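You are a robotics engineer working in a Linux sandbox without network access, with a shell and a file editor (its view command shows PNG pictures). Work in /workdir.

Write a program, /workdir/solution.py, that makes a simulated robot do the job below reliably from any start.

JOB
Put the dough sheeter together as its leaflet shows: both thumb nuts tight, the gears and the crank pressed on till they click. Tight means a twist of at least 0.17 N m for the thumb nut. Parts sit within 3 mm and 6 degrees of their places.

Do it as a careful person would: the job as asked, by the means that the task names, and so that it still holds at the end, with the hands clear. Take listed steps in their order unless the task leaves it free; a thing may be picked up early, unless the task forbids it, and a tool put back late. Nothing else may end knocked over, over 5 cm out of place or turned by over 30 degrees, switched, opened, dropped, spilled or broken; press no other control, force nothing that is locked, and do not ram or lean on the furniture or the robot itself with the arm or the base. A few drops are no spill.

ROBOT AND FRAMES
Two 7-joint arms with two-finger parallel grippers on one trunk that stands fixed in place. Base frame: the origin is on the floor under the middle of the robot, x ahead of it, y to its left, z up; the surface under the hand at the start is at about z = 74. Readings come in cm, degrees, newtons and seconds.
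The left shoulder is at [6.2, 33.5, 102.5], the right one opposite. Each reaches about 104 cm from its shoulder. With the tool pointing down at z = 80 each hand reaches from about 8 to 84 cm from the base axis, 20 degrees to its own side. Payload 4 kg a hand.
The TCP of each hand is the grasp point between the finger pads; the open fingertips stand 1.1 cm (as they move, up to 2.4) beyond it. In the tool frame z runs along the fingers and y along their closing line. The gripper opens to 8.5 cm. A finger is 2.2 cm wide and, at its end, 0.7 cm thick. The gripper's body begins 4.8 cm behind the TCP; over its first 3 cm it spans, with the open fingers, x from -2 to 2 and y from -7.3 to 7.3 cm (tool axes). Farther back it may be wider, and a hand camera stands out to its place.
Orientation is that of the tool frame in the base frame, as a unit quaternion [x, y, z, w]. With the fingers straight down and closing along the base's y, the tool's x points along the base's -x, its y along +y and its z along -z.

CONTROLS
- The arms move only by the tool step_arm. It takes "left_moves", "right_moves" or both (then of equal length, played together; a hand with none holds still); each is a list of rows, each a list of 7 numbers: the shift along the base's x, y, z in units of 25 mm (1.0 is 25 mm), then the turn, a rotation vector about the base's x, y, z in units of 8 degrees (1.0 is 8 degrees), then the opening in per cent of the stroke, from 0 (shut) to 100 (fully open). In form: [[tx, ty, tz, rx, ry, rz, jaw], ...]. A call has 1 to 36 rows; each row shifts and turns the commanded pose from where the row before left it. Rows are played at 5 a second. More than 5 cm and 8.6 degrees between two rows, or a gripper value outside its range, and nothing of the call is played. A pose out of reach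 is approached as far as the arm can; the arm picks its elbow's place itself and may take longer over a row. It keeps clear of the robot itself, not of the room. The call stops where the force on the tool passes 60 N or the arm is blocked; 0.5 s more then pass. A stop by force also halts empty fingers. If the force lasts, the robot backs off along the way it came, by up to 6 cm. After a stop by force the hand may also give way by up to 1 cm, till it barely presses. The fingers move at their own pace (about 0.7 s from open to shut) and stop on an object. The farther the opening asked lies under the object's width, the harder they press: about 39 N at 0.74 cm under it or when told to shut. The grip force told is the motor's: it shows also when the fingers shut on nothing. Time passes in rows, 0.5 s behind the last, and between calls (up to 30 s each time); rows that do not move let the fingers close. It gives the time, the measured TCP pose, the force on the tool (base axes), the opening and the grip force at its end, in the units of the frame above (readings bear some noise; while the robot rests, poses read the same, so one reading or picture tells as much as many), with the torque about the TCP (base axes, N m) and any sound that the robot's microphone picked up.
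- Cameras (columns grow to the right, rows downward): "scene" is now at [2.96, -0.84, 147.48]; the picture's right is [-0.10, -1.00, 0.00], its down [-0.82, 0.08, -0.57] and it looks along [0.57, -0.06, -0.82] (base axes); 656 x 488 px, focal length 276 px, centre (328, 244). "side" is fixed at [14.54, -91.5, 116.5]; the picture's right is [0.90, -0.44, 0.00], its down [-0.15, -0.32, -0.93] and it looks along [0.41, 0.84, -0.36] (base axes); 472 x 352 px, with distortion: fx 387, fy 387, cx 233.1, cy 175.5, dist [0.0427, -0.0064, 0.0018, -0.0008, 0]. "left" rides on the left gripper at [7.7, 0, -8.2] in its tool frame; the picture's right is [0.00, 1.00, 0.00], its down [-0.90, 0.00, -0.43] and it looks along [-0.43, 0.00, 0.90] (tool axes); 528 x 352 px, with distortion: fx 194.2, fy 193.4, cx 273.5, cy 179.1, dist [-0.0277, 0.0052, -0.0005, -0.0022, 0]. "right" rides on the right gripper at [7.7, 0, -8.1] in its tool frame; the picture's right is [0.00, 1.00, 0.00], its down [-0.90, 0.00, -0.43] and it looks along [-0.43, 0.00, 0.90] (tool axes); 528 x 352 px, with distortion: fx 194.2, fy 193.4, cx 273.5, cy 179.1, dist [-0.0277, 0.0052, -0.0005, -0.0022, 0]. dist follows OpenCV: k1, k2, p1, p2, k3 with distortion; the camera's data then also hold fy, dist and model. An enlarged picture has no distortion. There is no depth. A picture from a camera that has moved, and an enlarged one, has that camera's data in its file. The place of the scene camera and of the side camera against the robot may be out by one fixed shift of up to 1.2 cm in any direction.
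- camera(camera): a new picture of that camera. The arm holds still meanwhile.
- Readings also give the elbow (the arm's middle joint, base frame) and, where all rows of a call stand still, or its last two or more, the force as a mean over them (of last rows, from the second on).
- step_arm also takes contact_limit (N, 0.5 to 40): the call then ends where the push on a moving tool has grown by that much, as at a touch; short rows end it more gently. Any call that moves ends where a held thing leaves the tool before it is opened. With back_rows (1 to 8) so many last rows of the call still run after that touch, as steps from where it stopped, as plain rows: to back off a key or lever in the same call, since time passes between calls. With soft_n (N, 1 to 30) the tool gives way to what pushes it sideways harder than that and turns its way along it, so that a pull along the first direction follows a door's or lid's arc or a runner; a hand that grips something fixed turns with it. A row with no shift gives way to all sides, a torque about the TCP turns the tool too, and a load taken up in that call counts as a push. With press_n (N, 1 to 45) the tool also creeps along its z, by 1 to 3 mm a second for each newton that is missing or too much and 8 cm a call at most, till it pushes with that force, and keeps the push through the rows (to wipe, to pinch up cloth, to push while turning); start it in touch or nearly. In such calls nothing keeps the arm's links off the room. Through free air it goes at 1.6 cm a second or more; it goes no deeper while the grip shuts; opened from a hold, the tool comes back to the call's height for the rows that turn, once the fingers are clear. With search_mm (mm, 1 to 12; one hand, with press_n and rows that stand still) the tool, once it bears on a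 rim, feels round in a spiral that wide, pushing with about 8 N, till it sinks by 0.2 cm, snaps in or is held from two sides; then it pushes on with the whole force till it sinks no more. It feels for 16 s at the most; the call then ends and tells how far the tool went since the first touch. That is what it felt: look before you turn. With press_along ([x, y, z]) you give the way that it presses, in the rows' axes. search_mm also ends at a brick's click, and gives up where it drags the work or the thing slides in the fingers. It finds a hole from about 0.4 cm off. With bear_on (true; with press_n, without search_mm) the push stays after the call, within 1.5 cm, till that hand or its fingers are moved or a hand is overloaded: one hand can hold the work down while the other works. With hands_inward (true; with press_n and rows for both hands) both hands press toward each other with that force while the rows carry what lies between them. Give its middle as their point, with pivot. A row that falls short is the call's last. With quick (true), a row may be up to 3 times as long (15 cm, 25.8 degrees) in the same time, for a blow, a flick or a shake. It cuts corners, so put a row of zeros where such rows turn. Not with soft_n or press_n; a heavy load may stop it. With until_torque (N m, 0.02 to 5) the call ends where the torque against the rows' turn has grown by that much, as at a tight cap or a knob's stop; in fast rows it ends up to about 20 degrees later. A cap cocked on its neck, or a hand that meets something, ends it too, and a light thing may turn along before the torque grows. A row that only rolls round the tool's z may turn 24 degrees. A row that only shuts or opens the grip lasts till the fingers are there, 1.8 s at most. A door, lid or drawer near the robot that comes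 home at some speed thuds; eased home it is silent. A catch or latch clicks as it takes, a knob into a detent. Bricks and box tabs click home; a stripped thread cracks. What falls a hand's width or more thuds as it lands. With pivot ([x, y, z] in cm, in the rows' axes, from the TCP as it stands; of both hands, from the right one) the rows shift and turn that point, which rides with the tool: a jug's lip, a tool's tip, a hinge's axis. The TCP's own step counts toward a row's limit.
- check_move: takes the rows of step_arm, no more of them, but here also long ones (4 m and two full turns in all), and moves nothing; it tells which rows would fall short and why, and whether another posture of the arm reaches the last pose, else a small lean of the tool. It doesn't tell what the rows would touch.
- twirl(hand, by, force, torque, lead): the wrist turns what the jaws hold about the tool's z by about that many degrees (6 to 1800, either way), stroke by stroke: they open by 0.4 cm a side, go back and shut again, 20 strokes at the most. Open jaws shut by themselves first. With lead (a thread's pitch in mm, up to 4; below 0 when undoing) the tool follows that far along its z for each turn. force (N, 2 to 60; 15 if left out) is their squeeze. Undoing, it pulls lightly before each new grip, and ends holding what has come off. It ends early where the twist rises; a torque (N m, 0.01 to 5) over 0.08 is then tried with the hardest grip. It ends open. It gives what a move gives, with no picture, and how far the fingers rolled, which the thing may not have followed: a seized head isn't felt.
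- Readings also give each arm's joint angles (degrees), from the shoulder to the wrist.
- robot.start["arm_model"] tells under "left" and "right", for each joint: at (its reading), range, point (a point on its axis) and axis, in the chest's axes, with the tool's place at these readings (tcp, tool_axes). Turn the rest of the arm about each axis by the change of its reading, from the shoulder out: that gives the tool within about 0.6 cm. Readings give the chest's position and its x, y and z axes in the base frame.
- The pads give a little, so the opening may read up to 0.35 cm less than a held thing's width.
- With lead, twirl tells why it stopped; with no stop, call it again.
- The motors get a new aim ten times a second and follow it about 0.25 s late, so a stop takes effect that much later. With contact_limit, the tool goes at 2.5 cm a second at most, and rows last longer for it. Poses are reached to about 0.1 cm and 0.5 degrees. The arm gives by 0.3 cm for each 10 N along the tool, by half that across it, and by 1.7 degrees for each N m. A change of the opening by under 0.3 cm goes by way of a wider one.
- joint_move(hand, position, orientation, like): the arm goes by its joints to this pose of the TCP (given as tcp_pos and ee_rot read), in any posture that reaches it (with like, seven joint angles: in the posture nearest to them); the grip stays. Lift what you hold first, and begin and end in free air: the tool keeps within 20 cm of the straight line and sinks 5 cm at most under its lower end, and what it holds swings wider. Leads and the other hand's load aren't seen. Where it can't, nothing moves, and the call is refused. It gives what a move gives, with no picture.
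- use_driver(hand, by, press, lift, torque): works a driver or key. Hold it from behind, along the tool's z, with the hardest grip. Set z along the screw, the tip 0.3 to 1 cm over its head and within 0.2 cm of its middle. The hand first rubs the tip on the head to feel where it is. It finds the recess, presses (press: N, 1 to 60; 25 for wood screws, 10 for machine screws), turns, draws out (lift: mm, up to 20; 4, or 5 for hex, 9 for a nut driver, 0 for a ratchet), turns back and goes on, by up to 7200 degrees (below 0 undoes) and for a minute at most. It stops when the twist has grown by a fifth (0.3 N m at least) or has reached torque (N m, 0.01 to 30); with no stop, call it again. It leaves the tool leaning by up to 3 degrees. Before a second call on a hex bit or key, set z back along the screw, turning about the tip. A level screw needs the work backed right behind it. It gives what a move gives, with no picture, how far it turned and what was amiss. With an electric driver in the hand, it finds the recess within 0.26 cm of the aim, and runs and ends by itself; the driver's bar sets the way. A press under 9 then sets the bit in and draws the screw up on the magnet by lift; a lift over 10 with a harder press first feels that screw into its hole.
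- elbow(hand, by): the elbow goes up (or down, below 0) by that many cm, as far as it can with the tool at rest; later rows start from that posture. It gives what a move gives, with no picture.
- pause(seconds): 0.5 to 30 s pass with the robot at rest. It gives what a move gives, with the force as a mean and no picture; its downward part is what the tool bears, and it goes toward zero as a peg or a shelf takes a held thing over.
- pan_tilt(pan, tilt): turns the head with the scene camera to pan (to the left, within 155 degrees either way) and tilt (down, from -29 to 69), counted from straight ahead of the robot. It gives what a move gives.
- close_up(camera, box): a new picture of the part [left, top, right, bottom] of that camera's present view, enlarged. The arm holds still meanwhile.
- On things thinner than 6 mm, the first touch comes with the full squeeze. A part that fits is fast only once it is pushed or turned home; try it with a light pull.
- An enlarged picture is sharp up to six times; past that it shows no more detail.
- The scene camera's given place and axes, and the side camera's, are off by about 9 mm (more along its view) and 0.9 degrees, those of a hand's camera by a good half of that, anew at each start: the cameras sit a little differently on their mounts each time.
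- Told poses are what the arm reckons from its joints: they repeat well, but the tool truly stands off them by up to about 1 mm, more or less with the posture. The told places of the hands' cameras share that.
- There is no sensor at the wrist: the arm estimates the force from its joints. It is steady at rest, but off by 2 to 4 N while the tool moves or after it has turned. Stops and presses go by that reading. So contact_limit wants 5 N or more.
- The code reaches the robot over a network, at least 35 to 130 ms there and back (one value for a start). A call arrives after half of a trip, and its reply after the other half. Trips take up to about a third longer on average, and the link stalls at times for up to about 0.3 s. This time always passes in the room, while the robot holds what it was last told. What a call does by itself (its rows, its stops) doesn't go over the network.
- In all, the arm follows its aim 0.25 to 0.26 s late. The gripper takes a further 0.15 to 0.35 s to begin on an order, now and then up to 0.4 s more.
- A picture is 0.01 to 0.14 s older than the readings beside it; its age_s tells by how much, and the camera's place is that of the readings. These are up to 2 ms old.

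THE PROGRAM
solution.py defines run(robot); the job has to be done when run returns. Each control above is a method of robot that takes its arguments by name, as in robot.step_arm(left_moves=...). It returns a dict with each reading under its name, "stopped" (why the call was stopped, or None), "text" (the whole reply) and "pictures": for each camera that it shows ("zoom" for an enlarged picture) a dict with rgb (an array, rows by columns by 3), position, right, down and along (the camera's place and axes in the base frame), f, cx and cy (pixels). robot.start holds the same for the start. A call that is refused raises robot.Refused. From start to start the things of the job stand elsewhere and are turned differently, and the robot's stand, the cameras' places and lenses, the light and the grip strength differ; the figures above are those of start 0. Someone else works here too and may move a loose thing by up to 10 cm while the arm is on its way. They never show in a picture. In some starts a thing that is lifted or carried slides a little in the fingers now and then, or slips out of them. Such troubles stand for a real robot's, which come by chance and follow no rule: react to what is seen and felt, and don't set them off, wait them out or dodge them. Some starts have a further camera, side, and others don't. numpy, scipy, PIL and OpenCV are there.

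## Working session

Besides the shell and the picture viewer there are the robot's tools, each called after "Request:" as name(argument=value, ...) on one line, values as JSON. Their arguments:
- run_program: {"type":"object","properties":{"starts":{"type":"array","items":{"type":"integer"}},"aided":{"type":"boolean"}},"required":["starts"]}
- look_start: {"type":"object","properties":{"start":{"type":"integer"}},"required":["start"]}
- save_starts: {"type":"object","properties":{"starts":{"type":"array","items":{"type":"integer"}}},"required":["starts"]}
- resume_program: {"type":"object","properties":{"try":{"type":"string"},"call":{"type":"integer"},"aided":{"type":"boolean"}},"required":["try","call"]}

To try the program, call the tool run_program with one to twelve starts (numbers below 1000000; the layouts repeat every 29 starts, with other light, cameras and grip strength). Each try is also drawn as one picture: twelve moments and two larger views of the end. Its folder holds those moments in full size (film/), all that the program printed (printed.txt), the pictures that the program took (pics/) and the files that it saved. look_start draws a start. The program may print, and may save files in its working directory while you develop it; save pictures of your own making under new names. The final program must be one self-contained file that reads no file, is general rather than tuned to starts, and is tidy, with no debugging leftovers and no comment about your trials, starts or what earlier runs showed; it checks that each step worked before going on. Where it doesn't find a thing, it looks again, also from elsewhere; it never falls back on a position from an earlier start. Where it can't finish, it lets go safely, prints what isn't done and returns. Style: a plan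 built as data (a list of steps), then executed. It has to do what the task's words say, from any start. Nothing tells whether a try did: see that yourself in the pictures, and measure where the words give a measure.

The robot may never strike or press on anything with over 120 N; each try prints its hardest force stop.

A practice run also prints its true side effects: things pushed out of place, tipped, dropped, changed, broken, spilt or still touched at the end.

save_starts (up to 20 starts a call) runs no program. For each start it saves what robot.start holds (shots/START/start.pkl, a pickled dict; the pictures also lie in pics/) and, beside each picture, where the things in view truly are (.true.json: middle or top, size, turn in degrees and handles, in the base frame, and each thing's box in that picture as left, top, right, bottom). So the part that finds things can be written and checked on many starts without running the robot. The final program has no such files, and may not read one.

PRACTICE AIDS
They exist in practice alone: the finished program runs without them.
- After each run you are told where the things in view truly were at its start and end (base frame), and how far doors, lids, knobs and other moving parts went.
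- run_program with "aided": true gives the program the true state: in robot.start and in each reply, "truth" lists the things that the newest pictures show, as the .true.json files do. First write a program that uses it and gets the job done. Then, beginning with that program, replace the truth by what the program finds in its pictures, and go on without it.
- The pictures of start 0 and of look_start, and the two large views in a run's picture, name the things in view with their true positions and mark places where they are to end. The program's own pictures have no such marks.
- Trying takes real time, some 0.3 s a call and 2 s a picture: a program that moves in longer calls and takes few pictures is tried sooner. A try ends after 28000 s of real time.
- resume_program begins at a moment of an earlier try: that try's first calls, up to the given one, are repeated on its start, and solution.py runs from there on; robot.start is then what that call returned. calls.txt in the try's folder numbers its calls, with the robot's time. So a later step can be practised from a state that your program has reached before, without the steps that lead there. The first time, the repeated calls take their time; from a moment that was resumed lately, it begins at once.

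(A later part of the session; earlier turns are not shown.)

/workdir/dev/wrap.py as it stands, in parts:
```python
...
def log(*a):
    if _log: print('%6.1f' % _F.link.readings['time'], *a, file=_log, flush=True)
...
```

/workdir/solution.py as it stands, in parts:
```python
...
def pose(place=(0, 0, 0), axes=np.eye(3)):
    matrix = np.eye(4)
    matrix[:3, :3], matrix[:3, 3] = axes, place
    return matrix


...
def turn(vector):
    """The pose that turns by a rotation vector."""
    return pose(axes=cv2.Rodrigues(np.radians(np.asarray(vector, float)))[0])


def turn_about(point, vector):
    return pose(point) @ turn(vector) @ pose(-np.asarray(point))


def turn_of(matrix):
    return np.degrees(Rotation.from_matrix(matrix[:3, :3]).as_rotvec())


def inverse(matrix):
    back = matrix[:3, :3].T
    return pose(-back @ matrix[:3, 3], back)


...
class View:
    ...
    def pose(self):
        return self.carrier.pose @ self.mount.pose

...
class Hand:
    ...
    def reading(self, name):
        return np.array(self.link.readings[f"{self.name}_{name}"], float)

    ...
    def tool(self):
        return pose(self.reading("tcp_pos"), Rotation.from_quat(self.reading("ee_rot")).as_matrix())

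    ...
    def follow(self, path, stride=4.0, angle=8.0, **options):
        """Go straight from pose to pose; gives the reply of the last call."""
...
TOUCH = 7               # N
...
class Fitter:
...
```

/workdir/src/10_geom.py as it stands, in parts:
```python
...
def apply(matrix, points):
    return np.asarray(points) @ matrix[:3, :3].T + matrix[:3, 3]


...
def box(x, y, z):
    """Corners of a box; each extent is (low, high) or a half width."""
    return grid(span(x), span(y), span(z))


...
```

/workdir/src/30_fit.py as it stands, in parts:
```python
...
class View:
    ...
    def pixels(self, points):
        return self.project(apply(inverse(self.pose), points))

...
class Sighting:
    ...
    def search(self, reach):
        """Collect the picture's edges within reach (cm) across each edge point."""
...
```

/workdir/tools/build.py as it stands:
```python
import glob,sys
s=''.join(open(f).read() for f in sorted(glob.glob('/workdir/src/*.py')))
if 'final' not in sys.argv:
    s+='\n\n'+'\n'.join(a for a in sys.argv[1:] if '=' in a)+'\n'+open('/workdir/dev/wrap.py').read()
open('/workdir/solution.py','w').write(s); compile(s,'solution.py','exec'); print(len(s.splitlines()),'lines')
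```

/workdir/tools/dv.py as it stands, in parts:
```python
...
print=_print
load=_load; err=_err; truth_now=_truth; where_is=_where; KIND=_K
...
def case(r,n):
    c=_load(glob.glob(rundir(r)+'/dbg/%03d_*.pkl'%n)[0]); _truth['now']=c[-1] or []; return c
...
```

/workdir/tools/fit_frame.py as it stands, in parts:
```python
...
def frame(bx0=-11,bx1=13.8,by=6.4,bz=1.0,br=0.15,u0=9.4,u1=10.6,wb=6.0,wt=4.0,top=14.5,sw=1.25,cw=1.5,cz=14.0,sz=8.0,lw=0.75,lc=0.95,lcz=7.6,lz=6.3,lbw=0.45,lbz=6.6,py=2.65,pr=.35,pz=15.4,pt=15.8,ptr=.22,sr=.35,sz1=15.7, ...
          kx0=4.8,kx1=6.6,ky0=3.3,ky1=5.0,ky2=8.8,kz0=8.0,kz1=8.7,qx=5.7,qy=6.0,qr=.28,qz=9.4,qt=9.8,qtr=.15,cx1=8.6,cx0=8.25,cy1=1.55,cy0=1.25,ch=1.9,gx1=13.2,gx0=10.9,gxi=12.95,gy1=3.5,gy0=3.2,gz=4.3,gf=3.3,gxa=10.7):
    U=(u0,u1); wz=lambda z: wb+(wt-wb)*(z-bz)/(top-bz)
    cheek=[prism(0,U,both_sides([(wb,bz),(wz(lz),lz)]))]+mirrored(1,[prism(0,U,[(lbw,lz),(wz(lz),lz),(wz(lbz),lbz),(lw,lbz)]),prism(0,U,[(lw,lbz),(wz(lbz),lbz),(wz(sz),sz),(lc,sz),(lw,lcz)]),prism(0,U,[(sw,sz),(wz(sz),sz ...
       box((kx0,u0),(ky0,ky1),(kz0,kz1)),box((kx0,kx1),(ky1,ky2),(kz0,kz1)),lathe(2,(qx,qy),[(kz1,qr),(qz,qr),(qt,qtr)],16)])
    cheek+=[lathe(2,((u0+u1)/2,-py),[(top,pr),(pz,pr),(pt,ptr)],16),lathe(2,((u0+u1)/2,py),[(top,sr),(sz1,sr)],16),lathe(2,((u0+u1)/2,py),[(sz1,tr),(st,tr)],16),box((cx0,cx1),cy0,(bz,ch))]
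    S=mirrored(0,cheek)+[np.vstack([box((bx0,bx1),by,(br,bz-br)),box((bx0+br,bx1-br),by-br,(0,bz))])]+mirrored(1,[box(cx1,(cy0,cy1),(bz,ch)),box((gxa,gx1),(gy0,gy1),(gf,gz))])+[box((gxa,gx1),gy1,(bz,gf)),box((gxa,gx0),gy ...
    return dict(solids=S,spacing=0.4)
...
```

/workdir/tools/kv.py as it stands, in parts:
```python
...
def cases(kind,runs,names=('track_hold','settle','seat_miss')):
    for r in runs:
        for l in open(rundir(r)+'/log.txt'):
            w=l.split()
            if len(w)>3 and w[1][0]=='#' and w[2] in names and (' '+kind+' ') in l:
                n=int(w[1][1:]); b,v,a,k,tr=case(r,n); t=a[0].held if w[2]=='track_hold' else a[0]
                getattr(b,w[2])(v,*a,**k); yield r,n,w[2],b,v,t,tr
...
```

```bash
cd /workdir && tools/l 021_3 17 18; cat dev/wrap.py
```

```text
 847.3 STEP 17 call 339 real 1305 cpu 101: press the brass gear on the steel roller
 860.4 #122 settle brass gear .55/43 d[.02 .07 .08 2.34 -.56 -.16] [56.56 -7.52 76.53] yaw 90.3 up [. .05 1. ] low .30 ERR [-.04 .08 .03]
 869.4 #123 settle brass gear .63/48 d[-.03 -.07 .01 -.11 .06 -.07] [56.63 -7.55 76.54] yaw 90.2 up [-. .05 1. ] low .31 ERR [.03 .05 .04]
 879.7 pick brass gear True w 4.25
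 890.9 #124 track_hold brass gear .48/41 d[.04 . -.03 .36 .07 .09] ERR [.03 .02 -.02]
 899.4 #126 track_hold brass gear .48/41 d[.02 -. -.03 .27 -.19 .08] ERR [.02 .03 .05]
 905.7 c355 left {'contact_limit': 7} [49.65, 2.14, 82.56] F [.3, -1.4, -.8] T [-.04, -.11, .16] w 4.25 18: TOUCH 
 914.5 c357 left {'press_n': 9, 'search_mm': 3} [49.74, 2.18, 82.57] F [-.4, -2.6, -4.1] T [.15, .11, -.06] w 4.25 3: it sank and bears again, or is held from two sides 
 923.1 c360 left {'press_n': 9, 'search_mm': 3} [49.63, 2.23, 82.61] F [.9, -1.1, -2.4] T [-.24, .15, .01] w 4.25 3: it sank and bears again, or is held from two sides 
 933.3 c363 left {'press_n': 9, 'search_mm': 3} [49.7, 2.36, 82.41] F [.2, -1.4, -.9] T [.21, .12, .03] w 4.16 3: it sank and bears again, or is held from two sides 
 935.5 feel_home tool-goal in frame [-.28 -.03 -.14] rot [-.55 -2.36 -1.4 ]
 935.5 Setback (press the brass gear on the steel roller): the brass gear did not click
 939.5 #128 track_hold brass gear .11/41 d[. . . . . .] ERR [.01 .17 -.13]
 947.9 #130 track_hold brass gear .12/41 d[. . . . . .] ERR [.04 .16 -.15]
 953.4 c372 left {'contact_limit': 7} [49.52, .96, 82.59] F [-1.4, -1.7, -1.5] T [.17, -.26, .0] w 4.16 15: TOUCH 
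 960.0 c373 left {'press_n': 9, 'search_mm': 3} [49.68, 2.34, 82.39] F [-.9, -1.5, -1.1] T [.04, -.23, .06] w 4.16 3: it sank and bears again, or is held from two sides 
 962.4 feel_home tool-goal in frame [-.27 -.05 -.2 ] rot [.31 -1.88 -1.41]
 962.4 Setback (press the brass gear on the steel roller): the brass gear did not click
 979.9 c379 left {'contact_limit': 7} [33.59, -13.32, 77.38] F [-1.8, .8, .3] T [.01, -.18, .13] w 4.16 17: TOUCH 
 982.9 set_down [32.6 -11.49 85.15]
 982.9 Setback (press the brass gear on the steel roller): the brass gear could not reach its seat as it was held
 988.6 #133 settle brass gear .59/44 d[-.02 .09 .07 -10.55 .42 .12] [34.01 -13.95 76.2 ] yaw -59.3 up [-.01 -.19 .98] low -.02 ERR [-.09 .05 .1 ]
 998.5 #134 settle brass gear .60/47 d[.11 .05 .04 1.41 -.42 -.39] [34.11 -14.02 76.23] yaw -59.6 up [-. -.16 .99] low .01 ERR [.01 -.02 .13]
1008.7 pick brass gear True w 4.25
1011.7 #135 track_hold brass gear .54/34 d[.03 -.02 .04 -.03 -.01 -.07] ERR [-.06 -.11 .14]
1020.1 #137 track_hold brass gear .58/26 d[-.01 . .01 .04 -.14 -.01] ERR [-.02 .03 .06]
1026.5 c398 left {'contact_limit': 7} [49.62, 2.16, 82.58] F [-1.1, -1.5, -1.3] T [.03, -.4, -.05] w 4.25 18: TOUCH snap 
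1026.5 feel_home tool-goal in frame [.1 -.09 .05] rot [-.03 -.31 -.1 ]
1029.5 #140 seat_miss brass gear .48/45 d[-.05 -.03 -.03 -.26 .2 .09] [.07 .28] ERR [-.02 .04 .01]
1029.5 STEP 18 call 401 real 1756 cpu 129: press the black gear on the blue roller
1042.2 #142 settle black gear .49/44 d[.02 -.02 -.13 -.51 -.74 -.13] [56.65 -12.29 76.54] yaw 89.8 low .32 ERR [.05 .11 .04]
1050.9 #143 settle black gear .63/48 d[-.06 -.04 .01 .09 .04 .32] [56.69 -12.35 76.55] yaw 90.1 up [-. .01 1. ] low .33 ERR [.09 .05 .05]
1061.5 pick black gear True w 4.20
1071.5 #144 track_hold black gear .42/43 d[.05 -.05 . -.36 -.28 -.21] ERR [-.02 .07 .09]
1078.6 #146 track_hold black gear .45/45 d[. . -.01 -.22 -.06 -.09] ERR [.01 -.01 -. ]
1092.6 c420 left {'press_n': 9, 'search_mm': 3} [50.19, 1.86, 87.04] F [1.2, 1.1, -1.3] T [-.2, .25, .07] w 4.2 3: it sank and bears again, or is held from two sides 
1103.0 c423 left {'press_n': 9, 'search_mm': 3} [50.21, 1.87, 86.99] F [-2.5, .3, -.3] T [-.2, -.2, .06] w 4.2 3: it sank and bears again, or is held from two sides 
1111.5 c426 left {'press_n': 9, 'search_mm': 3} [49.99, 1.92, 87.03] F [1.0, -2.0, -2.0] T [.08, .0, -.08] w 4.2 3: it sank and bears again, or is held from two sides 
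1130.6 c429 left {'press_n': 9, 'search_mm': 3} [50.33, 1.9, 86.89] F [-4.4, -8.4, 8.3] T [-.07, .18, .24] w 4.2 
1130.6 feel_home tool-goal in frame [-.16 .23 -. ] rot [-4.04 -1.17 .05]
1130.6 Setback (press the black gear on the blue roller): the black gear stopped -.2 cm short of its seat
1133.8 #148 track_hold black gear .44/45 d[-.02 -.06 -.06 -2.47 -.22 -.64] ERR [.01 -.04 -.01]
1140.7 #150 track_hold black gear .45/45 d[.02 . -.02 -.17 -.14 .03] ERR [-.05 . .02]
1154.7 c438 left {'press_n': 9, 'search_mm': 3} [50.26, 1.87, 86.93] F [-2.6, -.3, -1.7] T [-.28, -.04, -.21] w 4.2 3: it sank and bears again, or is held from two sides 
1165.0 c441 left {'press_n': 9, 'search_mm': 3} [50.28, 1.87, 86.91] F [-1.1, 1.3, -1.2] T [-.08, .04, .18] w 4.2 3: it sank and bears again, or is held from two sides 
1173.6 c444 left {'press_n': 9, 'search_mm': 3} [50.05, 1.94, 86.93] F [.6, -2.7, -.4] T [.13, .18, -.02] w 4.2 3: it sank and bears again, or is held from two sides 
1183.3 c447 left {'press_n': 9, 'search_mm': 3} [50.08, 1.99, 86.79] F [.5, -1.0, -1.4] T [.02, -.18, -.03] w 4.16 3: it sank and bears again, or is held from two sides 
1183.3 feel_home tool-goal in frame [-.17 -.07 -.01] rot [-.91 -2.1 -.13]
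1183.3 Setback (press the black gear on the blue roller): the black gear stopped -.2 cm short of its seat
1199.0 c451 left {'contact_limit': 7} [33.46, -13.07, 77.37] F [-.1, .0, .5] T [.02, .08, -.02] w 4.16 17: TOUCH 
1201.9 set_down [32.43 -11.25 85.09]
1201.9 Setback (press the black gear on the blue roller): the black gear could not reach its seat as it was held
1208.2 #153 settle black gear .54/44 d[. -.03 -.01 9.62 .03 -.04] [33.47 -14.25 76.22] yaw -60.0 up [. .16 .99] low .01 ERR [-.03 .05 .12]
1218.4 #154 settle black gear .55/47 d[.08 .01 -.01 18.02 .1 -.02] [33.52 -14.31 76.2 ] yaw -60.0 up [-. .45 .89] low -.01 ERR [.02 -.01 .1 ]
1228.5 pick black gear True w 4.20
1231.9 #155 track_hold black gear .45/33 d[.04 .01 .05 .76 -.47 -.2 ] ERR [-.02 .01 .09]
1238.9 #157 track_hold black gear .48/33 d[-.01 . .02 .14 .06 .02] ERR [.04 -.03 .03]
1243.6 c470 left {'contact_limit': 7} [50.16, 2.29, 86.94] F [.6, -3.9, .6] T [-.27, .12, -.21] w 4.2 snap 
1243.6 feel_home tool-goal in frame [-.06 -.03 .08] rot [-.07 -.36 -.02]
1247.0 #160 seat_miss black gear .38/45 d[-.05 -.02 -.06 -.19 .38 .19] [.05 .16] ERR [.04 .03 -.01]
# ---- development wrapper: logs, overlays, saved state ----
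import pickle, time, os, traceback, io
np.set_printoptions(precision=2, suppress=True, linewidth=200)
_G = globals(); _log = None; _F = None; _n = [0]; _truth = {}
_TN = {'frame': 'sheeter frame', 'scraper': 'roller scraper', 'crank': 'crank handle'}
def log(*a):
    if _log: print('%6.1f' % _F.link.readings['time'], *a, file=_log, flush=True)
_K = {k.name: k for k in KINDS + [FRAME]}
class _P(pickle.Pickler):
    def persistent_id(s, o):
        if isinstance(o, Kind): return ('kind', o.name)
        if isinstance(o, type) and _G.get(o.__name__) is o and o.__module__ == Kind.__module__: return ('class', o.__name__)
        if _F and o is _F.link.robot: return ('robot', 0)
class _U(pickle.Unpickler):
    robot = None
    def persistent_load(s, p): return _K[p[1]] if p[0] == 'kind' else _G[p[1]] if p[0] == 'class' else s.robot
def _dump(o, f): _P(open(f, 'wb')).dump(o)
def _load(f, robot=None):
    u = _U(open(f, 'rb')); u.robot = robot; return u.load()
def _vget(s): return {k: v for k, v in s.__dict__.items() if k not in ('smooth', 'edge_pixels')}
def _vset(s, d):
    View.__init__(s, dict(rgb=d['rgb'], f=1, cx=0, cy=0), None, None); s.__dict__.update(d)
View.__getstate__, View.__setstate__ = _vget, _vset
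def _err(thing):
    c = [t for t in _truth.get('now', []) if t['name'] == _TN.get(thing.kind.name, thing.kind.name)]
    if not c: return ''
    m = apply(thing.pose, (3.95, 5, 0)) if thing.kind is CRANK else thing.middle
    t = min(c, key=lambda t: np.linalg.norm(m - t['centre']))
    return 'ERR %s tilt %s' % (m - t['centre'], t['tilt'])
def _where(thing):
    w = thing.pose
    return '%s yaw %.1f up %s low %.2f' % (thing.middle, heading(w[:, 0]), w[2, :3], lowest(thing.kind.shape, w) - TABLE)
def overlay(view, bench, things, label):
    im = view.rgb[:, :, ::-1].copy(); sc = max(1, 700 / im.shape[1]); im = cv2.resize(im, None, fx=sc, fy=sc, interpolation=cv2.INTER_CUBIC); sh = []
    for t in things:
        s = Sighting(view, t.kind.shape, [Belief(t.pose)], bench.screens(t)); s.search(0.12); m = s.matches(0.05)[1]
        sh.append((m @ s.lengths, s.lengths.sum()))
        for p, k in zip(s.pixels, m):
            cv2.circle(im, tuple(int(a) for a in np.round(((p + .5) * sc - .5) * 16)), 12, (0, 255, 0) if k > 0.25 else (255, 0, 255), -1, cv2.LINE_AA, 4)
    a, b = np.sum(sh, 0) if sh else (0, 0)
    cv2.putText(im, '%s %.2f' % (label, a / max(b, 1)), (5, 18), 0, 0.6, (255, 0, 0), 2)
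    return im, '%.2f/%.0f' % (a / max(b, 1), b)
def _watch(name):
    inner = getattr(Bench, name)
    def outer(self, view, *a, **k):
        if not _log: return inner(self, view, *a, **k)
        _n[0] += 1; n = _n[0]; t0 = time.process_time()
        _dump((self, view, a, k, _truth.get('now')), 'dbg/%03d_%s.pkl' % (n, name))
        before = self.frame.pose if name == 'track_frame' else a[0].hold if name == 'track_hold' else a[0].pose
        r = inner(self, view, *a, **k); dt = time.process_time() - t0
        t = self.frame if name == 'track_frame' else a[0].held if name == 'track_hold' else a[0]
        im, sh = overlay(view, self, self.machine if t is self.frame else [t], '%d %s %s' % (n, name, t.kind.name))
        cv2.imwrite('dbg/%03d_%s.jpg' % (n, name), im)
        d = difference(inverse(a[0].hold), inverse(before)) if name == 'track_hold' else difference(before, t.pose)
        log('  #%d %s %s %s d%s' % (n, name, t.kind.name, sh, d), np.array(r) if name == 'seat_miss' else _where(t) if name in ('settle', 'study') else '', _err(t), '%.1fs' % dt)
        return r
    setattr(Bench, name, outer)
for _m in ('track_frame', 'track_hold', 'settle', 'study', 'seat_miss'): _watch(_m)
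_add = Bench.add_found
def _add2(self, search, kind, *a, **k):
    n0 = len(self.things); t0 = time.process_time()
    if _log and not hasattr(search, 'n'):
        _n[0] += 1; search.n = _n[0]; _dump((self, search.view, (kind,) + a, k, _truth.get('now')), 'dbg/%03d_add_found.pkl' % search.n)
    r = _add(self, search, kind, *a, **k)
    if _log:
        log('  #%d found %s' % (search.n, kind.name), *['%s %s' % (t.middle, _err(t)) for t in self.things[n0:]], '%.1fs' % (time.process_time() - t0))
        if kind is KINDS[-1] or self.missed or len(self.machine) > 1: cv2.imwrite('dbg/%03d_add_found.jpg' % search.n, overlay(search.view, self, self.things, '%d seek %s' % (search.n, kind.name))[0])
    return r
Bench.add_found = _add2
_ff = Bench.find_frame
def _ff2(self, search, *a):
    if _log: _n[0] += 1; _dump((self, search.view, a, {}, _truth.get('now')), 'dbg/%03d_find_frame.pkl' % _n[0])
    r = _ff(self, search, *a)
    if _log:
        im, sh = overlay(search.view, self, self.machine, '%d frame' % _n[0]); cv2.imwrite('dbg/%03d_find_frame.jpg' % _n[0], im); log('  #%d find_frame' % _n[0], r, sh, _err(self.frame) if r else '')
    return r
Bench.find_frame = _ff2
_call = Link.call
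def _call2(self, control, **a):
    try: r = _call(self, control, **a)
    except Setback as e: log('    REFUSED', str(e)[:150], a.get('position')); raise
    self.count = getattr(self, 'count', 0) + 1
    if 'truth' in r and control in ('close_up', 'camera'):
        old = _truth.get('now', []) if _truth.get('n') == self.count - 1 else []
        _truth.update(now=old + r['truth'], n=self.count)
    h = a.get('hand') or ('left' if 'left_moves' in a else 'right' if 'right_moves' in a else None)
    opts = {k: v for k, v in a.items() if k in ('contact_limit', 'press_n', 'search_mm', 'until_torque', 'by', 'soft_n')}
    if h and (r['stopped'] or r.get('heard') or set(opts) - {'contact_limit'}):
        log('    c%d' % self.count, control, h, opts, r[h + '_tcp_pos'], 'F', r[h + '_wrist_force'], 'T', r[h + '_torque'], 'w', r[h + '_grip_width'], (r['stopped'] or '').split('; the commanded')[0][:150], r.get('heard') or '', r.get('fingers rolled', ''))
        if 'search_mm' in a and _G.get('VERBOSE'): log(r['text'])
    return r
Link.call = _call2
def _trace(cls, name, after):
    inner = getattr(cls, name)
    def outer(self, *a, **k):
        t0 = time.process_time(); r = None
        try:
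            r = inner(self, *a, **k); return r
        finally:
            if _log: log(' ', name, after(self, r, *a), '%.1fs' % (time.process_time() - t0))
    setattr(cls, name, outer)
def _tilt(t): return np.degrees(np.arccos(np.clip(-t[2, 2], -1, 1)))
_trace(Fitter, 'route', lambda s, r, t, *a: t.kind.name + (' %s cost %.1f w %.1f tilts %s open %s %s' % (r.hand, r.cost, r.grasp.width, [round(_tilt(v.empty[0])) for v in r.visits], [v.opening for v in r.visits], [b.kind.name for b in r.blockers] or '') if r else ' NONE'))
_trace(Fitter, 'pick', lambda s, r, t, *a: '%s %s w %.2f' % (t.kind.name, r, s.hand.width))
_trace(Fitter, 'set_down', lambda s, r, *a: str(s.hand.tool[:3, 3]))
_trace(Fitter, 'calibrate', lambda s, r, n: '%s %s frame %s %s' % (n, difference(CAMERA_MOUNT, s.hands[n].mount.pose), _where(s.bench.frame), _err(s.bench.frame)))
_trace(Fitter, 'feel_home', lambda s, r, goal, *a: 'tool-goal in frame %s rot %s' % (s.bench.frame.pose[:3, :3].T @ (s.hand.tool - goal)[:3, 3], s.bench.frame.pose[:3, :3].T @ turn_of(s.hand.tool @ inverse(goal))))
_trace(Fitter, 'tip_merit', lambda s, r, t, w: '%.2f %s' % (r or 0, _err(Thing(t.kind, w))))
_trace(Fitter, 'needed_slide', lambda s, r: str(r))
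_print = print
def print(*a, **k):
    if 'file' not in k: log(*a)
    if 'file' in k or not str(a[0]).startswith(('Done', 'NOT DONE')): _print(*a, **k)
def run(robot):
    global _log, _F
    os.makedirs('dbg', exist_ok=True); _log = open('log.txt', 'w'); first = 0; t0 = time.time(); c0 = time.process_time()
    if _G.get('RESUME'):
        first = RESUME[1]; _F = _load('/workdir/runs/%s/dbg/state%d.pkl' % RESUME, robot)
    else: _F = Fitter(robot)
    ok = True
    try:
        for i, step in list(enumerate(PLAN))[first:_G.get('LAST', 99) + 1]:
            _dump(_F, 'dbg/state%d.pkl' % i); log('STEP %d call %d real %.0f cpu %.0f: %s' % (i, getattr(_F.link, 'count', 0), time.time() - t0, time.process_time() - c0, step.text))
            ok = _F.carry_out(step)
            if not ok: break
        _dump(_F, 'dbg/state%d.pkl' % (i + 1)); log('END call %d' % _F.link.count)
        if i == len(PLAN) - 1 or not ok: _F.stand_down()
    except Exception:
        ok = False; print(traceback.format_exc()[-900:])
    print('ALL DONE' if ok else 'FAILED', 'step', i, 'sim %.0f real %.0f cpu %.0f' % (_F.link.readings['time'], time.time() - t0, time.process_time() - c0))
```

```bash
cd /workdir && cat tools/dv.py && cat > /tmp/g1.py <<'E'
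import sys; sys.path.insert(0,'tools')
from dv import *
import glob,re
for run in sorted(glob.glob('runs/0[12]*_start*')):
    try: L=open(run+'/log.txt').read().splitlines()
    except: continue
    r=run.split('/')[1]
    for l in L:
        m=re.search(r'#(\d+) (track_hold|seat_miss|settle) (b\w+ gear)',l)
        if m:
            try: c=case(r.replace('_start','_'),int(m.group(1)))
            except Exception as e: print(r,'ERR',e); break
            tr=c[-1] or []
            t=[x for x in tr if x['name']==m.group(3)][:1]; f=[x for x in tr if x['name']=='sheeter frame'][:1]
            print(r,m.group(0),[{k:v for k,v in x.items() if k in('centre','yaw','tilt','turn')} for x in t],[x.get('yaw',x.get('turn')) for x in f])
        if 'snap' in l: print('   ',l[:140])
E
python3 /tmp/g1.py 2>&1 | tail -60
```

```text
"""offline access to the dev build: from dv import *; b,v,a,k,tr=case('020_9',54)"""
import os; os.environ['OMP_NUM_THREADS']=os.environ['OPENBLAS_NUM_THREADS']='1'
import glob,sys,pickle,time
sys.path.insert(0,'/workdir/tools')
for _f in sorted(glob.glob('/workdir/src/*.py'))+['/workdir/dev/wrap.py']: exec(compile(open(_f).read(),_f,'exec'))
from ortho import pack
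cv2.setNumThreads(1)
print=_print
load=_load; err=_err; truth_now=_truth; where_is=_where; KIND=_K
def rundir(r): return sorted(glob.glob('/workdir/runs/'+r.replace('_','_start')))[-1]
def case(r,n):
    c=_load(glob.glob(rundir(r)+'/dbg/%03d_*.pkl'%n)[0]); _truth['now']=c[-1] or []; return c
def state(r,n): return _load(rundir(r)+'/dbg/state%d.pkl'%n)
020_start4 #123 settle brass gear [{'centre': [61.6, -17.6, 76.5], 'yaw': 180.0, 'tilt': 90}] [-96.0]
020_start4 #124 settle brass gear [{'centre': [61.6, -17.6, 76.5], 'yaw': 180.0, 'tilt': 90}] [-96.0]
020_start4 #125 track_hold brass gear [{'centre': [55.3, -13.9, 97.2], 'yaw': -7.0, 'tilt': 90}] [-96.0]
020_start4 #127 track_hold brass gear [{'centre': [55.2, -14.0, 81.1], 'yaw': -7.0, 'tilt': 90}] [-96.0]
    1046.8     c343 step_arm right {'contact_limit': 7} [55.12, -9.94, 82.5] F [-0.6, -1.7, 0.4] T [0.13, -0.02, -0.18] w 4.25 stopped in row 18
020_start4 #130 seat_miss brass gear [{'centre': [55.8, -9.1, 81.2], 'yaw': -6.0, 'tilt': 90}] [-96.0]
020_start4 #132 settle black gear [{'centre': [61.6, -22.4, 76.5], 'yaw': 180.0, 'tilt': 90}] [-96.0]
020_start4 #133 settle black gear [{'centre': [61.6, -22.4, 76.5], 'yaw': 180.0, 'tilt': 90}] [-96.0]
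020_start4 #134 track_hold black gear [{'centre': [55.4, -11.8, 97.4], 'yaw': 174.0, 'tilt': 90}] [-96.0]
020_start4 #136 track_hold black gear [{'centre': [55.5, -11.7, 85.4], 'yaw': 174.0, 'tilt': 90}] [-96.0]
020_start4 #138 track_hold black gear [{'centre': [55.4, -11.8, 97.5], 'yaw': 175.0, 'tilt': 89}] [-96.0]
020_start4 #140 track_hold black gear [{'centre': [55.5, -11.7, 85.4], 'yaw': 175.0, 'tilt': 89}] [-96.0]
020_start4 #142 track_hold black gear [{'centre': [55.4, -11.8, 97.5], 'yaw': 175.0, 'tilt': 89}] [-96.0]
020_start4 #144 track_hold black gear [{'centre': [55.5, -11.8, 85.5], 'yaw': 175.0, 'tilt': 89}] [-96.0]
020_start4 #146 track_hold black gear [{'centre': [55.5, -11.8, 97.5], 'yaw': 176.0, 'tilt': 89}] [-96.0]
020_start4 #148 track_hold black gear [{'centre': [55.5, -11.8, 85.5], 'yaw': 176.0, 'tilt': 89}] [-96.0]
020_start4 #150 track_hold black gear [{'centre': [55.5, -11.8, 97.5], 'yaw': 175.0, 'tilt': 89}] [-96.0]
020_start4 #152 track_hold black gear [{'centre': [55.4, -11.8, 85.5], 'yaw': 175.0, 'tilt': 89}] [-96.0]
020_start4 #154 track_hold black gear [{'centre': [55.5, -11.8, 97.5], 'yaw': 176.0, 'tilt': 89}] [-96.0]
020_start4 #156 track_hold black gear [{'centre': [55.5, -11.8, 85.5], 'yaw': 176.0, 'tilt': 89}] [-96.0]
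020_start4 #158 track_hold black gear [{'centre': [55.5, -11.8, 97.5], 'yaw': 176.0, 'tilt': 89}] [-96.0]
020_start4 #160 track_hold black gear [{'centre': [55.5, -11.7, 85.4], 'yaw': 175.0, 'tilt': 90}] [-96.0]
020_start9 #139 settle brass gear [{'centre': [56.6, -17.6, 76.5], 'yaw': -180.0, 'tilt': 90}] [-99.0]
020_start9 #140 settle brass gear [{'centre': [56.6, -17.6, 76.5], 'yaw': -180.0, 'tilt': 90}] [-99.0]
021_start3 #122 settle brass gear [{'centre': [56.6, -7.6, 76.5], 'yaw': -180.0, 'tilt': 90}] [-98.0]
021_start3 #123 settle brass gear [{'centre': [56.6, -7.6, 76.5], 'yaw': -180.0, 'tilt': 90}] [-98.0]
021_start3 #124 track_hold brass gear [{'centre': [49.5, -1.8, 97.2], 'yaw': -8.0, 'tilt': 90}] [-98.0]
021_start3 #126 track_hold brass gear [{'centre': [49.5, -1.8, 81.1], 'yaw': -8.0, 'tilt': 90}] [-98.0]
021_start3 #128 track_hold brass gear [{'centre': [49.5, -1.9, 97.3], 'yaw': -3.0, 'tilt': 88}] [-98.0]
021_start3 #130 track_hold brass gear [{'centre': [49.5, -1.9, 81.3], 'yaw': -3.0, 'tilt': 88}] [-98.0]
021_start3 #133 settle brass gear [{'centre': [34.1, -14.0, 76.1], 'yaw': -149.0, 'tilt': 90}] [-98.0]
021_start3 #134 settle brass gear [{'centre': [34.1, -14.0, 76.1], 'yaw': -149.0, 'tilt': 90}] [-98.0]
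021_start3 #135 track_hold brass gear [{'centre': [49.6, -1.7, 97.2], 'yaw': 179.0, 'tilt': 90}] [-98.0]
021_start3 #137 track_hold brass gear [{'centre': [49.5, -1.8, 81.1], 'yaw': 177.0, 'tilt': 90}] [-98.0]
    1026.5     c398 step_arm left {'contact_limit': 7} [49.62, 2.16, 82.58] F [-1.1, -1.5, -1.3] T [0.03, -0.4, -0.05] w 4.25 stopped in row 18 
021_start3 #140 seat_miss brass gear [{'centre': [50.2, 2.9, 81.2], 'yaw': 171.0, 'tilt': 90}] [-98.0]
021_start3 #142 settle black gear [{'centre': [56.6, -12.4, 76.5], 'yaw': -180.0, 'tilt': 90}] [-98.0]
021_start3 #143 settle black gear [{'centre': [56.6, -12.4, 76.5], 'yaw': -180.0, 'tilt': 90}] [-98.0]
021_start3 #144 track_hold black gear [{'centre': [49.9, 0.4, 97.3], 'yaw': -12.0, 'tilt': 90}] [-98.0]
021_start3 #146 track_hold black gear [{'centre': [49.7, 0.5, 85.4], 'yaw': -12.0, 'tilt': 90}] [-98.0]
021_start3 #148 track_hold black gear [{'centre': [49.8, 0.4, 97.4], 'yaw': -12.0, 'tilt': 90}] [-98.0]
021_start3 #150 track_hold black gear [{'centre': [49.8, 0.4, 85.4], 'yaw': -10.0, 'tilt': 90}] [-98.0]
021_start3 #153 settle black gear [{'centre': [33.5, -14.3, 76.1], 'yaw': 30.0, 'tilt': 90}] [-98.0]
021_start3 #154 settle black gear [{'centre': [33.5, -14.3, 76.1], 'yaw': 30.0, 'tilt': 90}] [-98.0]
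021_start3 #155 track_hold black gear [{'centre': [49.8, 0.3, 97.4], 'yaw': -9.0, 'tilt': 90}] [-98.0]
021_start3 #157 track_hold black gear [{'centre': [49.8, 0.3, 85.4], 'yaw': -9.0, 'tilt': 90}] [-98.0]
    1243.6     c470 step_arm left {'contact_limit': 7} [50.16, 2.29, 86.94] F [0.6, -3.9, 0.6] T [-0.27, 0.12, -0.21] w 4.2  snap 
021_start3 #160 seat_miss black gear [{'centre': [50.2, 3.0, 85.5], 'yaw': -9.0, 'tilt': 90}] [-98.0]
    1345.6     c512 step_arm right {'contact_limit': 7} [54.64, -3.45, 81.62] F [1.7, -3.0, 0.4] T [0.05, 0.06, -0.19] w 1.96 stopped in row 11 
```

```bash
cd /workdir && ls runs/021_start3 | head; sed -n '353,366p;396,400p;416,424p' runs/021_start3/calls.txt | cut -c1-330; tools/l 021_3 17 18 'xxx' | grep -E "route|track_frame" | head -40
```

```text
calls.txt
dbg
film
film.png
log.txt
pics
printed.txt
solution.py
353 899.4 s close_up
354 901.3 s step_arm
355 905.7 s step_arm
356 907.2 s step_arm
357 914.5 s step_arm
358 915.5 s step_arm
359 917.1 s step_arm
360 923.1 s step_arm
361 924.1 s step_arm
362 925.7 s step_arm
363 933.3 s step_arm
364 934.1 s step_arm
365 935.5 s step_arm
366 938.5 s step_arm
396 1020.2 s close_up
397 1022.0 s step_arm
398 1026.5 s step_arm
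399 1027.7 s step_arm
400 1029.5 s step_arm
416 1078.6 s close_up
417 1080.7 s step_arm
418 1083.5 s step_arm
419 1085.0 s step_arm
420 1092.6 s step_arm
421 1093.6 s step_arm
422 1095.2 s step_arm
423 1103.0 s step_arm
424 1104.0 s step_arm
 847.3 route brass gear left cost 8.5 w 4.4 tilts [23, 24] open [5.9, 5.9] 
 860.4 route brass gear left cost 4.5 w 4.4 tilts [23, 15] open [5.9, 5.9] 
 890.9 #125 track_frame frame .45/281 d[. -.05 -.05 -.13 -.1 .05] ERR [-.07 .01 .04]
 899.4 #127 track_frame frame .49/115 d[-. .05 .03 -.04 . -.14] ERR [-.01 . .07]
 939.5 #129 track_frame frame .45/281 d[-.02 -.07 -.03 .01 .05 .19] ERR [-.07 .03 .04]
 947.9 #131 track_frame frame .47/116 d[.02 .06 .05 . -.04 -.15] ERR [-.02 -. .1 ]
 982.9 route brass gear left cost 3.8 w 4.4 tilts [23, 15] open [5.9, 5.9] 
 988.6 route brass gear left cost 4.0 w 4.4 tilts [23, 17] open [5.9, 5.9] 
1011.7 #136 track_frame frame .43/287 d[-.02 -.06 .01 -.1 .07 .11] ERR [-.06 .01 .1 ]
1020.1 #138 track_frame frame .36/45 d[-.08 .11 -.05 .03 .03 -.14] ERR [.05 .07 .05]
1029.5 #139 track_frame frame .43/180 d[.09 -.06 .01 -.02 -.07 .08] ERR [-.02 . .06]
1029.5 route black gear left cost 6.0 w 4.4 tilts [15, 16] open [5.9, 5.9] 
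1042.2 route black gear left cost 4.0 w 4.4 tilts [15, 15] open [5.9, 5.9] 
1071.5 #145 track_frame frame .50/284 d[-.04 -.02 -.01 .32 .09 -.12] ERR [-.08 .04 .05]
1078.6 #147 track_frame frame .51/124 d[.03 -.03 .01 -.36 -.02 .04] ERR [-.06 .01 .06]
1133.8 #149 track_frame frame .50/285 d[-. .07 -.03 .38 .04 -.03] ERR [-.05 .01 .03]
1140.7 #151 track_frame frame .49/129 d[-.02 -.07 .02 -.38 -.02 .04] ERR [-.06 .03 .06]
1201.9 route black gear left cost 4.1 w 4.4 tilts [15, 14] open [5.9, 5.9] 
1208.2 route black gear left cost 4.1 w 4.4 tilts [15, 17] open [5.9, 5.9] 
1231.9 #156 track_frame frame .44/298 d[-.01 .03 .03 .14 -.04 .03] ERR [-.05 .05 .09]
1238.9 #158 track_frame frame .39/119 d[.03 .11 -.03 .02 -.02 -.17] ERR [.05 . .06]
1247.0 #159 track_frame frame .44/296 d[-.06 -.1 .01 -.1 .04 .21] ERR [-.02 .06 .06]
```

```bash
cd /workdir && cat > /tmp/g2.py <<'E'
import sys; sys.path.insert(0,'tools')
from dv import *
for r,a,b,n in [('020_4',124,127,'brass snap'),('020_4',133,136,'black no'),('021_3',123,126,'brass no'),('021_3',143,146,'black no')]:
    B,v,_,_,_=case(r,a); t0=v.carrier.pose
    B,v,aa,_,_=case(r,b); t1=v.carrier.pose; hand=aa[0]
    g0=turn(90*Z)
    g1=inverse(B.frame.pose)@t1@inverse(t0)@g0
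    print(n,'axis',g1[:3,0],'up',g1[:3,2],'roll %.1f'%np.degrees(np.arctan2(g1[1,2],g1[2,2])))
E
python3 /tmp/g2.py
cat > dev/exp_gear.py <<'E'
def _feel(self, goal, out, clicks):
    hand=self.hand; fr=self.bench.frame.pose
    def rep(n,r):
        log('EXP',n,'d',fr[:3,:3].T@(hand.tool-goal)[:3,3],'rot',fr[:3,:3].T@turn_of(hand.tool@inverse(goal)),'F',fr[:3,:3].T@hand.reading('wrist_force'),r['stopped'] and r['stopped'][:40],r.get('heard')); return bool(r.get('heard'))
    short=lambda:(hand.tool-goal)[:3,3]@out
    if rep('in',hand.follow([pose(-(short()+0.45)*out)@hand.aim],0.3,contact_limit=TOUCH)): return
    if rep('press9',hand.follow([hand.aim]*5,press_n=9,press_along=(-out).tolist())): return
    centre=(hand.tool@hand.hold)[:3,3]
    for a in (3,3,3,3,-6,-6,-3,-3,-3,-3):
        if rep('roll%d'%a,hand.follow([turn_about(centre,a*out)@hand.aim]*3,press_n=9,press_along=(-out).tolist())): return
    for f in (13,17):
        if rep('press%d'%f,hand.follow([hand.aim]*8,press_n=f,press_along=(-out).tolist())): return
    raise RuntimeError('no snap')
Fitter.feel_home=_feel
E
python3 tools/build.py LAST=18 ATTEMPTS=1 "RESUME=('021_start3',17)" && cat dev/exp_gear.py >> solution.py
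```

```text
brass snap axis [-1.  0.  0.] up [ 0.   -0.31  0.95] roll -18.0
black no axis [-1.   -0.01  0.  ] up [-0.    0.31  0.95] roll 18.0
brass no axis [ 1.   -0.01 -0.01] up [ 0.01 -0.26  0.97] roll -14.9
black no axis [1.   0.01 0.  ] up [-0.    0.01  1.  ] roll 0.5
2167 lines
```

Request:
resume_program(try="021_start3", call=339, aided=true)

```text
start 3: the program ran to its end; ended at 924 s after 29 calls; force stops 0; side effects: sheeter frame is still touched; sheeter gear low is still touched; picture: runs/022_start3/film.png
truly, at the start (base frame, cm): sheeter frame middle [51.8, 13.3, 82.9], turned -98.0 degrees; roller scraper middle [48.4, 52.2, 75.8], turned 0.0 degrees; steel roller middle [47.5, 30.5, 76.5], turned -90.0 degrees; blue roller middle [46.3, 37.5, 76.5], turned -90.0 degrees; bearing block middle [34.0, 3.4, 75.8], turned -20.0 degrees; bearing cap middle [25.1, 18.1, 76.3], turned 86.0 degrees; feed shelf middle [38.4, -21.1, 75.0], turned 166.0 degrees; bearing block middle [26.2, -21.1, 75.8], turned 59.0 degrees; bearing cap middle [29.5, 33.2, 76.2], turned -60.0 degrees; feed shelf middle [35.0, -33.5, 75.0], turned -9.0 degrees; tie bar middle [38.4, 44.5, 75.1], turned -173.0 degrees; gear guard middle [45.0, -6.4, 80.2], turned 81.0 degrees; thumb nut middle [28.7, 1.6, 74.9], turned 57.0 degrees; thumb nut middle [53.6, -3.6, 74.9], turned 50.0 degrees; brass gear middle [56.6, -7.6, 76.5], turned -180.0 degrees; black gear middle [56.6, -12.4, 76.5], turned -180.0 degrees
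truly, at the end (base frame, cm): sheeter frame middle [51.8, 13.3, 82.9], turned -98.0 degrees; roller scraper middle [52.0, 14.5, 77.2], turned -98.0 degrees; steel roller middle [51.6, 12.5, 81.2], turned 172.0 degrees; blue roller middle [51.8, 13.7, 85.5], turned 171.0 degrees; bearing block middle [53.4, 24.2, 84.0], turned 81.0 degrees; bearing cap middle [53.4, 24.2, 88.5], turned -98.0 degrees; feed shelf middle [46.0, 15.4, 83.6], turned -99.0 degrees; bearing block middle [50.5, 4.8, 84.0], turned 81.0 degrees; bearing cap middle [50.6, 4.8, 88.5], turned -99.0 degrees; feed shelf middle [57.9, 13.5, 83.6], turned 81.0 degrees; tie bar middle [54.6, 14.0, 90.4], turned 82.0 degrees; gear guard middle [45.0, -6.4, 80.2], turned 81.0 degrees; thumb nut middle [53.2, 4.4, 91.0], turned 52.0 degrees; thumb nut middle [56.1, 23.8, 91.0], turned 119.0 degrees; brass gear middle [50.2, 3.0, 81.2], turned -9.0 degrees; black gear middle [56.6, -12.4, 76.5], turned -180.0 degrees
Traceback (most recent call last):
  File "solution.py", line 2161, in run
    ok = _F.carry_out(step)
  File "solution.py", line 1512, in carry_out
    step.action(self, step)
    ~~~~~~~~~~~^^^^^^^^^^^^
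  File "solution.py", line 1841, in fit
    return self.bring_home(step)
           ~~~~~~~~~~~~~~~^^^^^^
  File "solution.py", line 1875, in bring_home
    self.feel_home(goal, unit(way), step.clicks)
    ~~~~~~~~~~~~~~^^^^^^^^^^^^^^^^^^^^^^^^^^^^^^
  File "solution.py", line 2180, in _feel
    raise RuntimeError('no snap')
RuntimeError: no snap

FAILED step 17 sim 924 real 142 cpu 17
```

```bash
cd /workdir; grep -E "EXP|track_hold|pick" runs/022_start3/log.txt | cut -c1-200
```

```text
 880.7   pick brass gear True w 4.20 0.7s
 891.9   #4 track_hold brass gear 0.50/43 d[ 0.03 -0.04 -0.04 -0.65 -0.02 -0.4 ]  ERR [-0.02  0.06  0.09] tilt 90 0.7s
 900.2   #6 track_hold brass gear 0.48/43 d[ 0.01 -0.   -0.   -0.06 -0.04  0.06]  ERR [-0.05  0.    0.08] tilt 90 0.7s
 906.2 EXP in d [-0.1  -0.09  0.01] rot [-0.02 -0.35 -0.02] F [ 6.03 -1.12 -2.21] None None
 907.7 EXP press9 d [-0.11 -0.09  0.01] rot [ 0.08 -0.56 -0.15] F [ 8.34 -1.08 -3.02] None None
 908.9 EXP roll3 d [-0.11 -0.18  0.  ] rot [ 3.12 -0.48 -0.41] F [ 8.05 -0.42 -2.22] None None
 910.1 EXP roll3 d [-0.09 -0.22  0.01] rot [ 6.14 -0.71 -0.3 ] F [ 9.32 -0.83 -2.32] None None
 911.3 EXP roll3 d [-0.08 -0.19  0.01] rot [ 8.78 -0.72 -0.12] F [ 7.85  0.87 -3.32] None None
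 912.5 EXP roll3 d [-0.11 -0.16 -0.03] rot [10.91 -0.75 -0.11] F [ 9.26  5.02 -0.82] None None
 913.6 EXP roll-6 d [-0.13 -0.21 -0.03] rot [ 6.37 -0.72 -0.59] F [ 8.58  0.07 -1.52] None None
 914.8 EXP roll-6 d [-0.15 -0.09  0.03] rot [ 0.12 -0.59 -0.49] F [ 9.98 -0.53 -3.52] None None
 916.0 EXP roll-3 d [-0.14 -0.02  0.05] rot [-2.85 -0.54 -0.39] F [ 9.4  -0.01 -1.92] None None
 917.2 EXP roll-3 d [-0.14  0.07  0.09] rot [-5.82 -0.48 -0.29] F [ 8.42  1.16 -1.62] None None
 918.4 EXP roll-3 d [-0.14  0.14  0.09] rot [-8.94 -0.74 -0.38] F [ 7.52  0.41 -1.91] None None
 919.6 EXP roll-3 d [-0.13  0.21  0.09] rot [-11.87  -0.83  -0.24] F [10.04 -0.22 -2.22] None None
 921.7 EXP press13 d [-0.14  0.21  0.1 ] rot [-11.88  -0.97  -0.42] F [13.74  0.03 -1.53] None None
 923.9 EXP press17 d [-0.56  0.19  0.16] rot [-11.7   -1.27  -0.57] F [17.59  0.7  -1.73] None None
```

```bash
cd /workdir && cat > /tmp/g3.py <<'E'
import sys; sys.path.insert(0,'tools')
from dv import *
import json
for r,ns in [('021_3',(123,126,130,133,134,137,143,146,150,153,154,157))]:
    for n in ns:
        B,v,aa,_,_=case(r,n); t=aa[0]
        if hasattr(t,'held'): p=v.carrier.pose@t.hold; print(n,'held axis in frame',(inverse(B.frame.pose)@p)[:3,0],'in tool',t.hold[:3,0])
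        else: print(n,'lying axis',t.pose[:3,0],'in tool',(inverse(v.carrier.pose)@t.pose)[:3,0])
for s in range(29):
    tr=[]
    for f in glob.glob('shots/%d/**/*.true.json'%s,recursive=True):
        j=json.load(open(f)); tr+=j if isinstance(j,list) else j.get('things',[])
    d={t['name']:t for t in tr}
    print(s,[(d[k]['centre'][:2],d[k]['yaw'],d[k]['tilt']) for k in ('brass gear','black gear','crank handle') if k in d], d.get('sheeter frame',{}).get('yaw'))
E
python3 /tmp/g3.py; ls view data | head -80; ls *.md 2>/dev/null
```

```text
123 lying axis [-0.01  1.    0.  ] in tool [-0.97  0.   -0.26]
126 held axis in frame [ 1.   -0.   -0.01] in tool [-0.97  0.   -0.26]
130 held axis in frame [ 1. -0.  0.] in tool [-0.97 -0.   -0.26]
133 lying axis [ 0.51 -0.86 -0.  ] in tool [ 0.96 -0.01  0.26]
134 lying axis [ 0.51 -0.86 -0.01] in tool [ 0.97 -0.   -0.26]
137 held axis in frame [1. 0. 0.] in tool [ 0.97 -0.   -0.26]
143 lying axis [0. 1. 0.] in tool [-0.97  0.   -0.26]
146 held axis in frame [1.   0.   0.01] in tool [-0.96  0.   -0.26]
150 held axis in frame [ 1.   -0.    0.01] in tool [-0.96  0.   -0.27]
153 lying axis [ 0.5  -0.87  0.  ] in tool [0.97 0.   0.25]
154 lying axis [ 0.5  -0.87  0.  ] in tool [ 0.97  0.   -0.26]
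157 held axis in frame [ 1.    0.   -0.01] in tool [ 0.97 -0.   -0.25]
0 [([61.6, -22.6], -180.0, 90), ([61.6, -27.4], -180.0, 90)] -2.0
1 [([71.6, -17.6], -180.0, 90), ([71.6, -22.4], -180.0, 90)] -78.0
2 [([66.6, -7.6], 180.0, 90), ([66.6, -12.4], 180.0, 90)] -81.0
3 [([56.6, -7.6], -180.0, 90), ([56.6, -12.4], -180.0, 90)] -98.0
4 [([61.6, -17.6], 180.0, 90), ([61.6, -22.4], 180.0, 90)] -96.0
5 [([66.6, -7.6], -180.0, 90), ([66.6, -12.4], -180.0, 90)] -88.0
6 [([66.6, -2.6], 180.0, 90), ([66.6, -7.4], 180.0, 90)] -94.0
7 [([61.6, -12.6], -180.0, 90), ([61.6, -17.4], -180.0, 90)] -96.0
8 [([56.6, -22.6], 180.0, 90), ([56.6, -27.4], 180.0, 90)] -92.0
9 [([56.6, -17.6], -180.0, 90), ([56.6, -22.4], -180.0, 90)] -99.0
10 [([76.6, -7.6], -180.0, 90), ([76.6, -12.4], -180.0, 90)] 3.0
11 [([66.6, -12.6], -180.0, 90), ([66.6, -17.4], -180.0, 90)] -88.0
12 [([56.6, -12.6], 180.0, 90), ([56.6, -17.4], 180.0, 90)] -81.0
13 [([66.6, -22.6], -180.0, 90), ([66.6, -27.4], -180.0, 90)] -90.0
14 [([61.6, -7.6], 180.0, 90), ([61.6, -12.4], 180.0, 90)] -86.0
15 [([61.6, -17.6], 180.0, 90), ([61.6, -22.4], 180.0, 90)] -86.0
16 [([66.6, -17.6], -180.0, 90), ([66.6, -22.4], -180.0, 90)] -79.0
17 [([71.6, -12.6], 180.0, 90), ([71.6, -17.4], 180.0, 90)] -180.0
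18 [([61.6, -2.6], 180.0, 90), ([61.6, -7.4], 180.0, 90)] -90.0
19 [([56.6, -22.6], -180.0, 90), ([56.6, -27.4], -180.0, 90)] 98.0
20 [([71.6, -12.6], 180.0, 90), ([71.6, -17.4], 180.0, 90)] -82.0
21 [([56.6, -7.6], -180.0, 90), ([56.6, -12.4], -180.0, 90)] -99.0
22 [([56.6, -7.6], -180.0, 90), ([56.6, -12.4], -180.0, 90)] -93.0
23 [([56.6, -2.6], 180.0, 90), ([56.6, -7.4], 180.0, 90)] -78.0
24 [([61.6, -7.6], 180.0, 90), ([61.6, -12.4], 180.0, 90)] -89.0
25 [([56.6, -7.6], 180.0, 90), ([56.6, -12.4], 180.0, 90)] -90.0
26 [([61.6, -17.6], 180.0, 90), ([61.6, -22.4], 180.0, 90)] -88.0
27 [([56.6, -22.6], -180.0, 90), ([56.6, -27.4], -180.0, 90)] -90.0
28 [([61.6, -12.6], -180.0, 90), ([61.6, -17.4], -180.0, 90)] -91.0
data:
ba2.txt
found0.pkl
found1.pkl
found10.pkl
found11.pkl
found12.pkl
found13.pkl
found14.pkl
found15.pkl
found16.pkl
found17.pkl
found18.pkl
found19.pkl
found2.pkl
found20.pkl
found21.pkl
found22.pkl
found23.pkl
found24.pkl
found25.pkl
found26.pkl
found27.pkl
found28.pkl
found3.pkl
found4.pkl
found5.pkl
found6.pkl
found7.pkl
found8.pkl
found9.pkl
frame9.pkl
hyp.pkl
mosaic0.png
mosaic1.png
mosaic10.png
mosaic11.png
mosaic12.png
mosaic13.png
mosaic14.png
mosaic15.png
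mosaic16.png
mosaic17.png
mosaic18.png
mosaic19.png
mosaic2.png
mosaic20.png
mosaic21.png
mosaic22.png
mosaic23.png
mosaic24.png
mosaic25.png
mosaic26.png
mosaic27.png
mosaic28.png
mosaic3.png
mosaic4.png
mosaic5.png
mosaic6.png
mosaic7.png
mosaic8.png
mosaic9.png
mounts9.pkl
parts9.pkl
tfind.txt
tplan.txt

view:
a.png
b.png
c.png
found0.png
found1.png
found10.png
found11.png
found12.png
found13.png
found14.png
found15.png
found16.png
```

```bash
cd /workdir && cat > /tmp/g4.py <<'E'
import sys; sys.path.insert(0,'tools')
from dv import *
ims=[]
for r,n in [('021_3',122),('021_3',123),('021_3',126),('021_3',133),('021_3',134),('021_3',137),('020_4',124),('020_4',127),('020_4',130),('021_3',140),('021_3',146),('020_4',136)]:
    B,v,aa,_,_=case(r,n); t=aa[0]
    p=v.carrier.pose@t.hold if hasattr(t,'held') else t.pose
    px=v.pixels(apply(p,box(2.6,2.6,2.6)*[0.5,1,1])); lo=np.maximum(px.min(0),0).astype(int); hi=px.max(0).astype(int)
    im=v.rgb[lo[1]:hi[1],lo[0]:hi[0],::-1]; s=260/max(im.shape[:2]); im=cv2.resize(im,None,fx=s,fy=s,interpolation=cv2.INTER_CUBIC)
    c=np.zeros((262,262,3),np.uint8); c[:im.shape[0],:im.shape[1]]=im; cv2.putText(c,'%s %d'%(r,n),(3,14),0,0.5,(255,0,0),1); ims.append(c)
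cv2.imwrite('view/a.png',np.vstack([np.hstack(ims[i:i+4]) for i in (0,4,8)]))
E
python3 /tmp/g4.py; ls view | grep -v found; find . -iname "*leaf*" | head
```

```text
a.png
b.png
c.png
```

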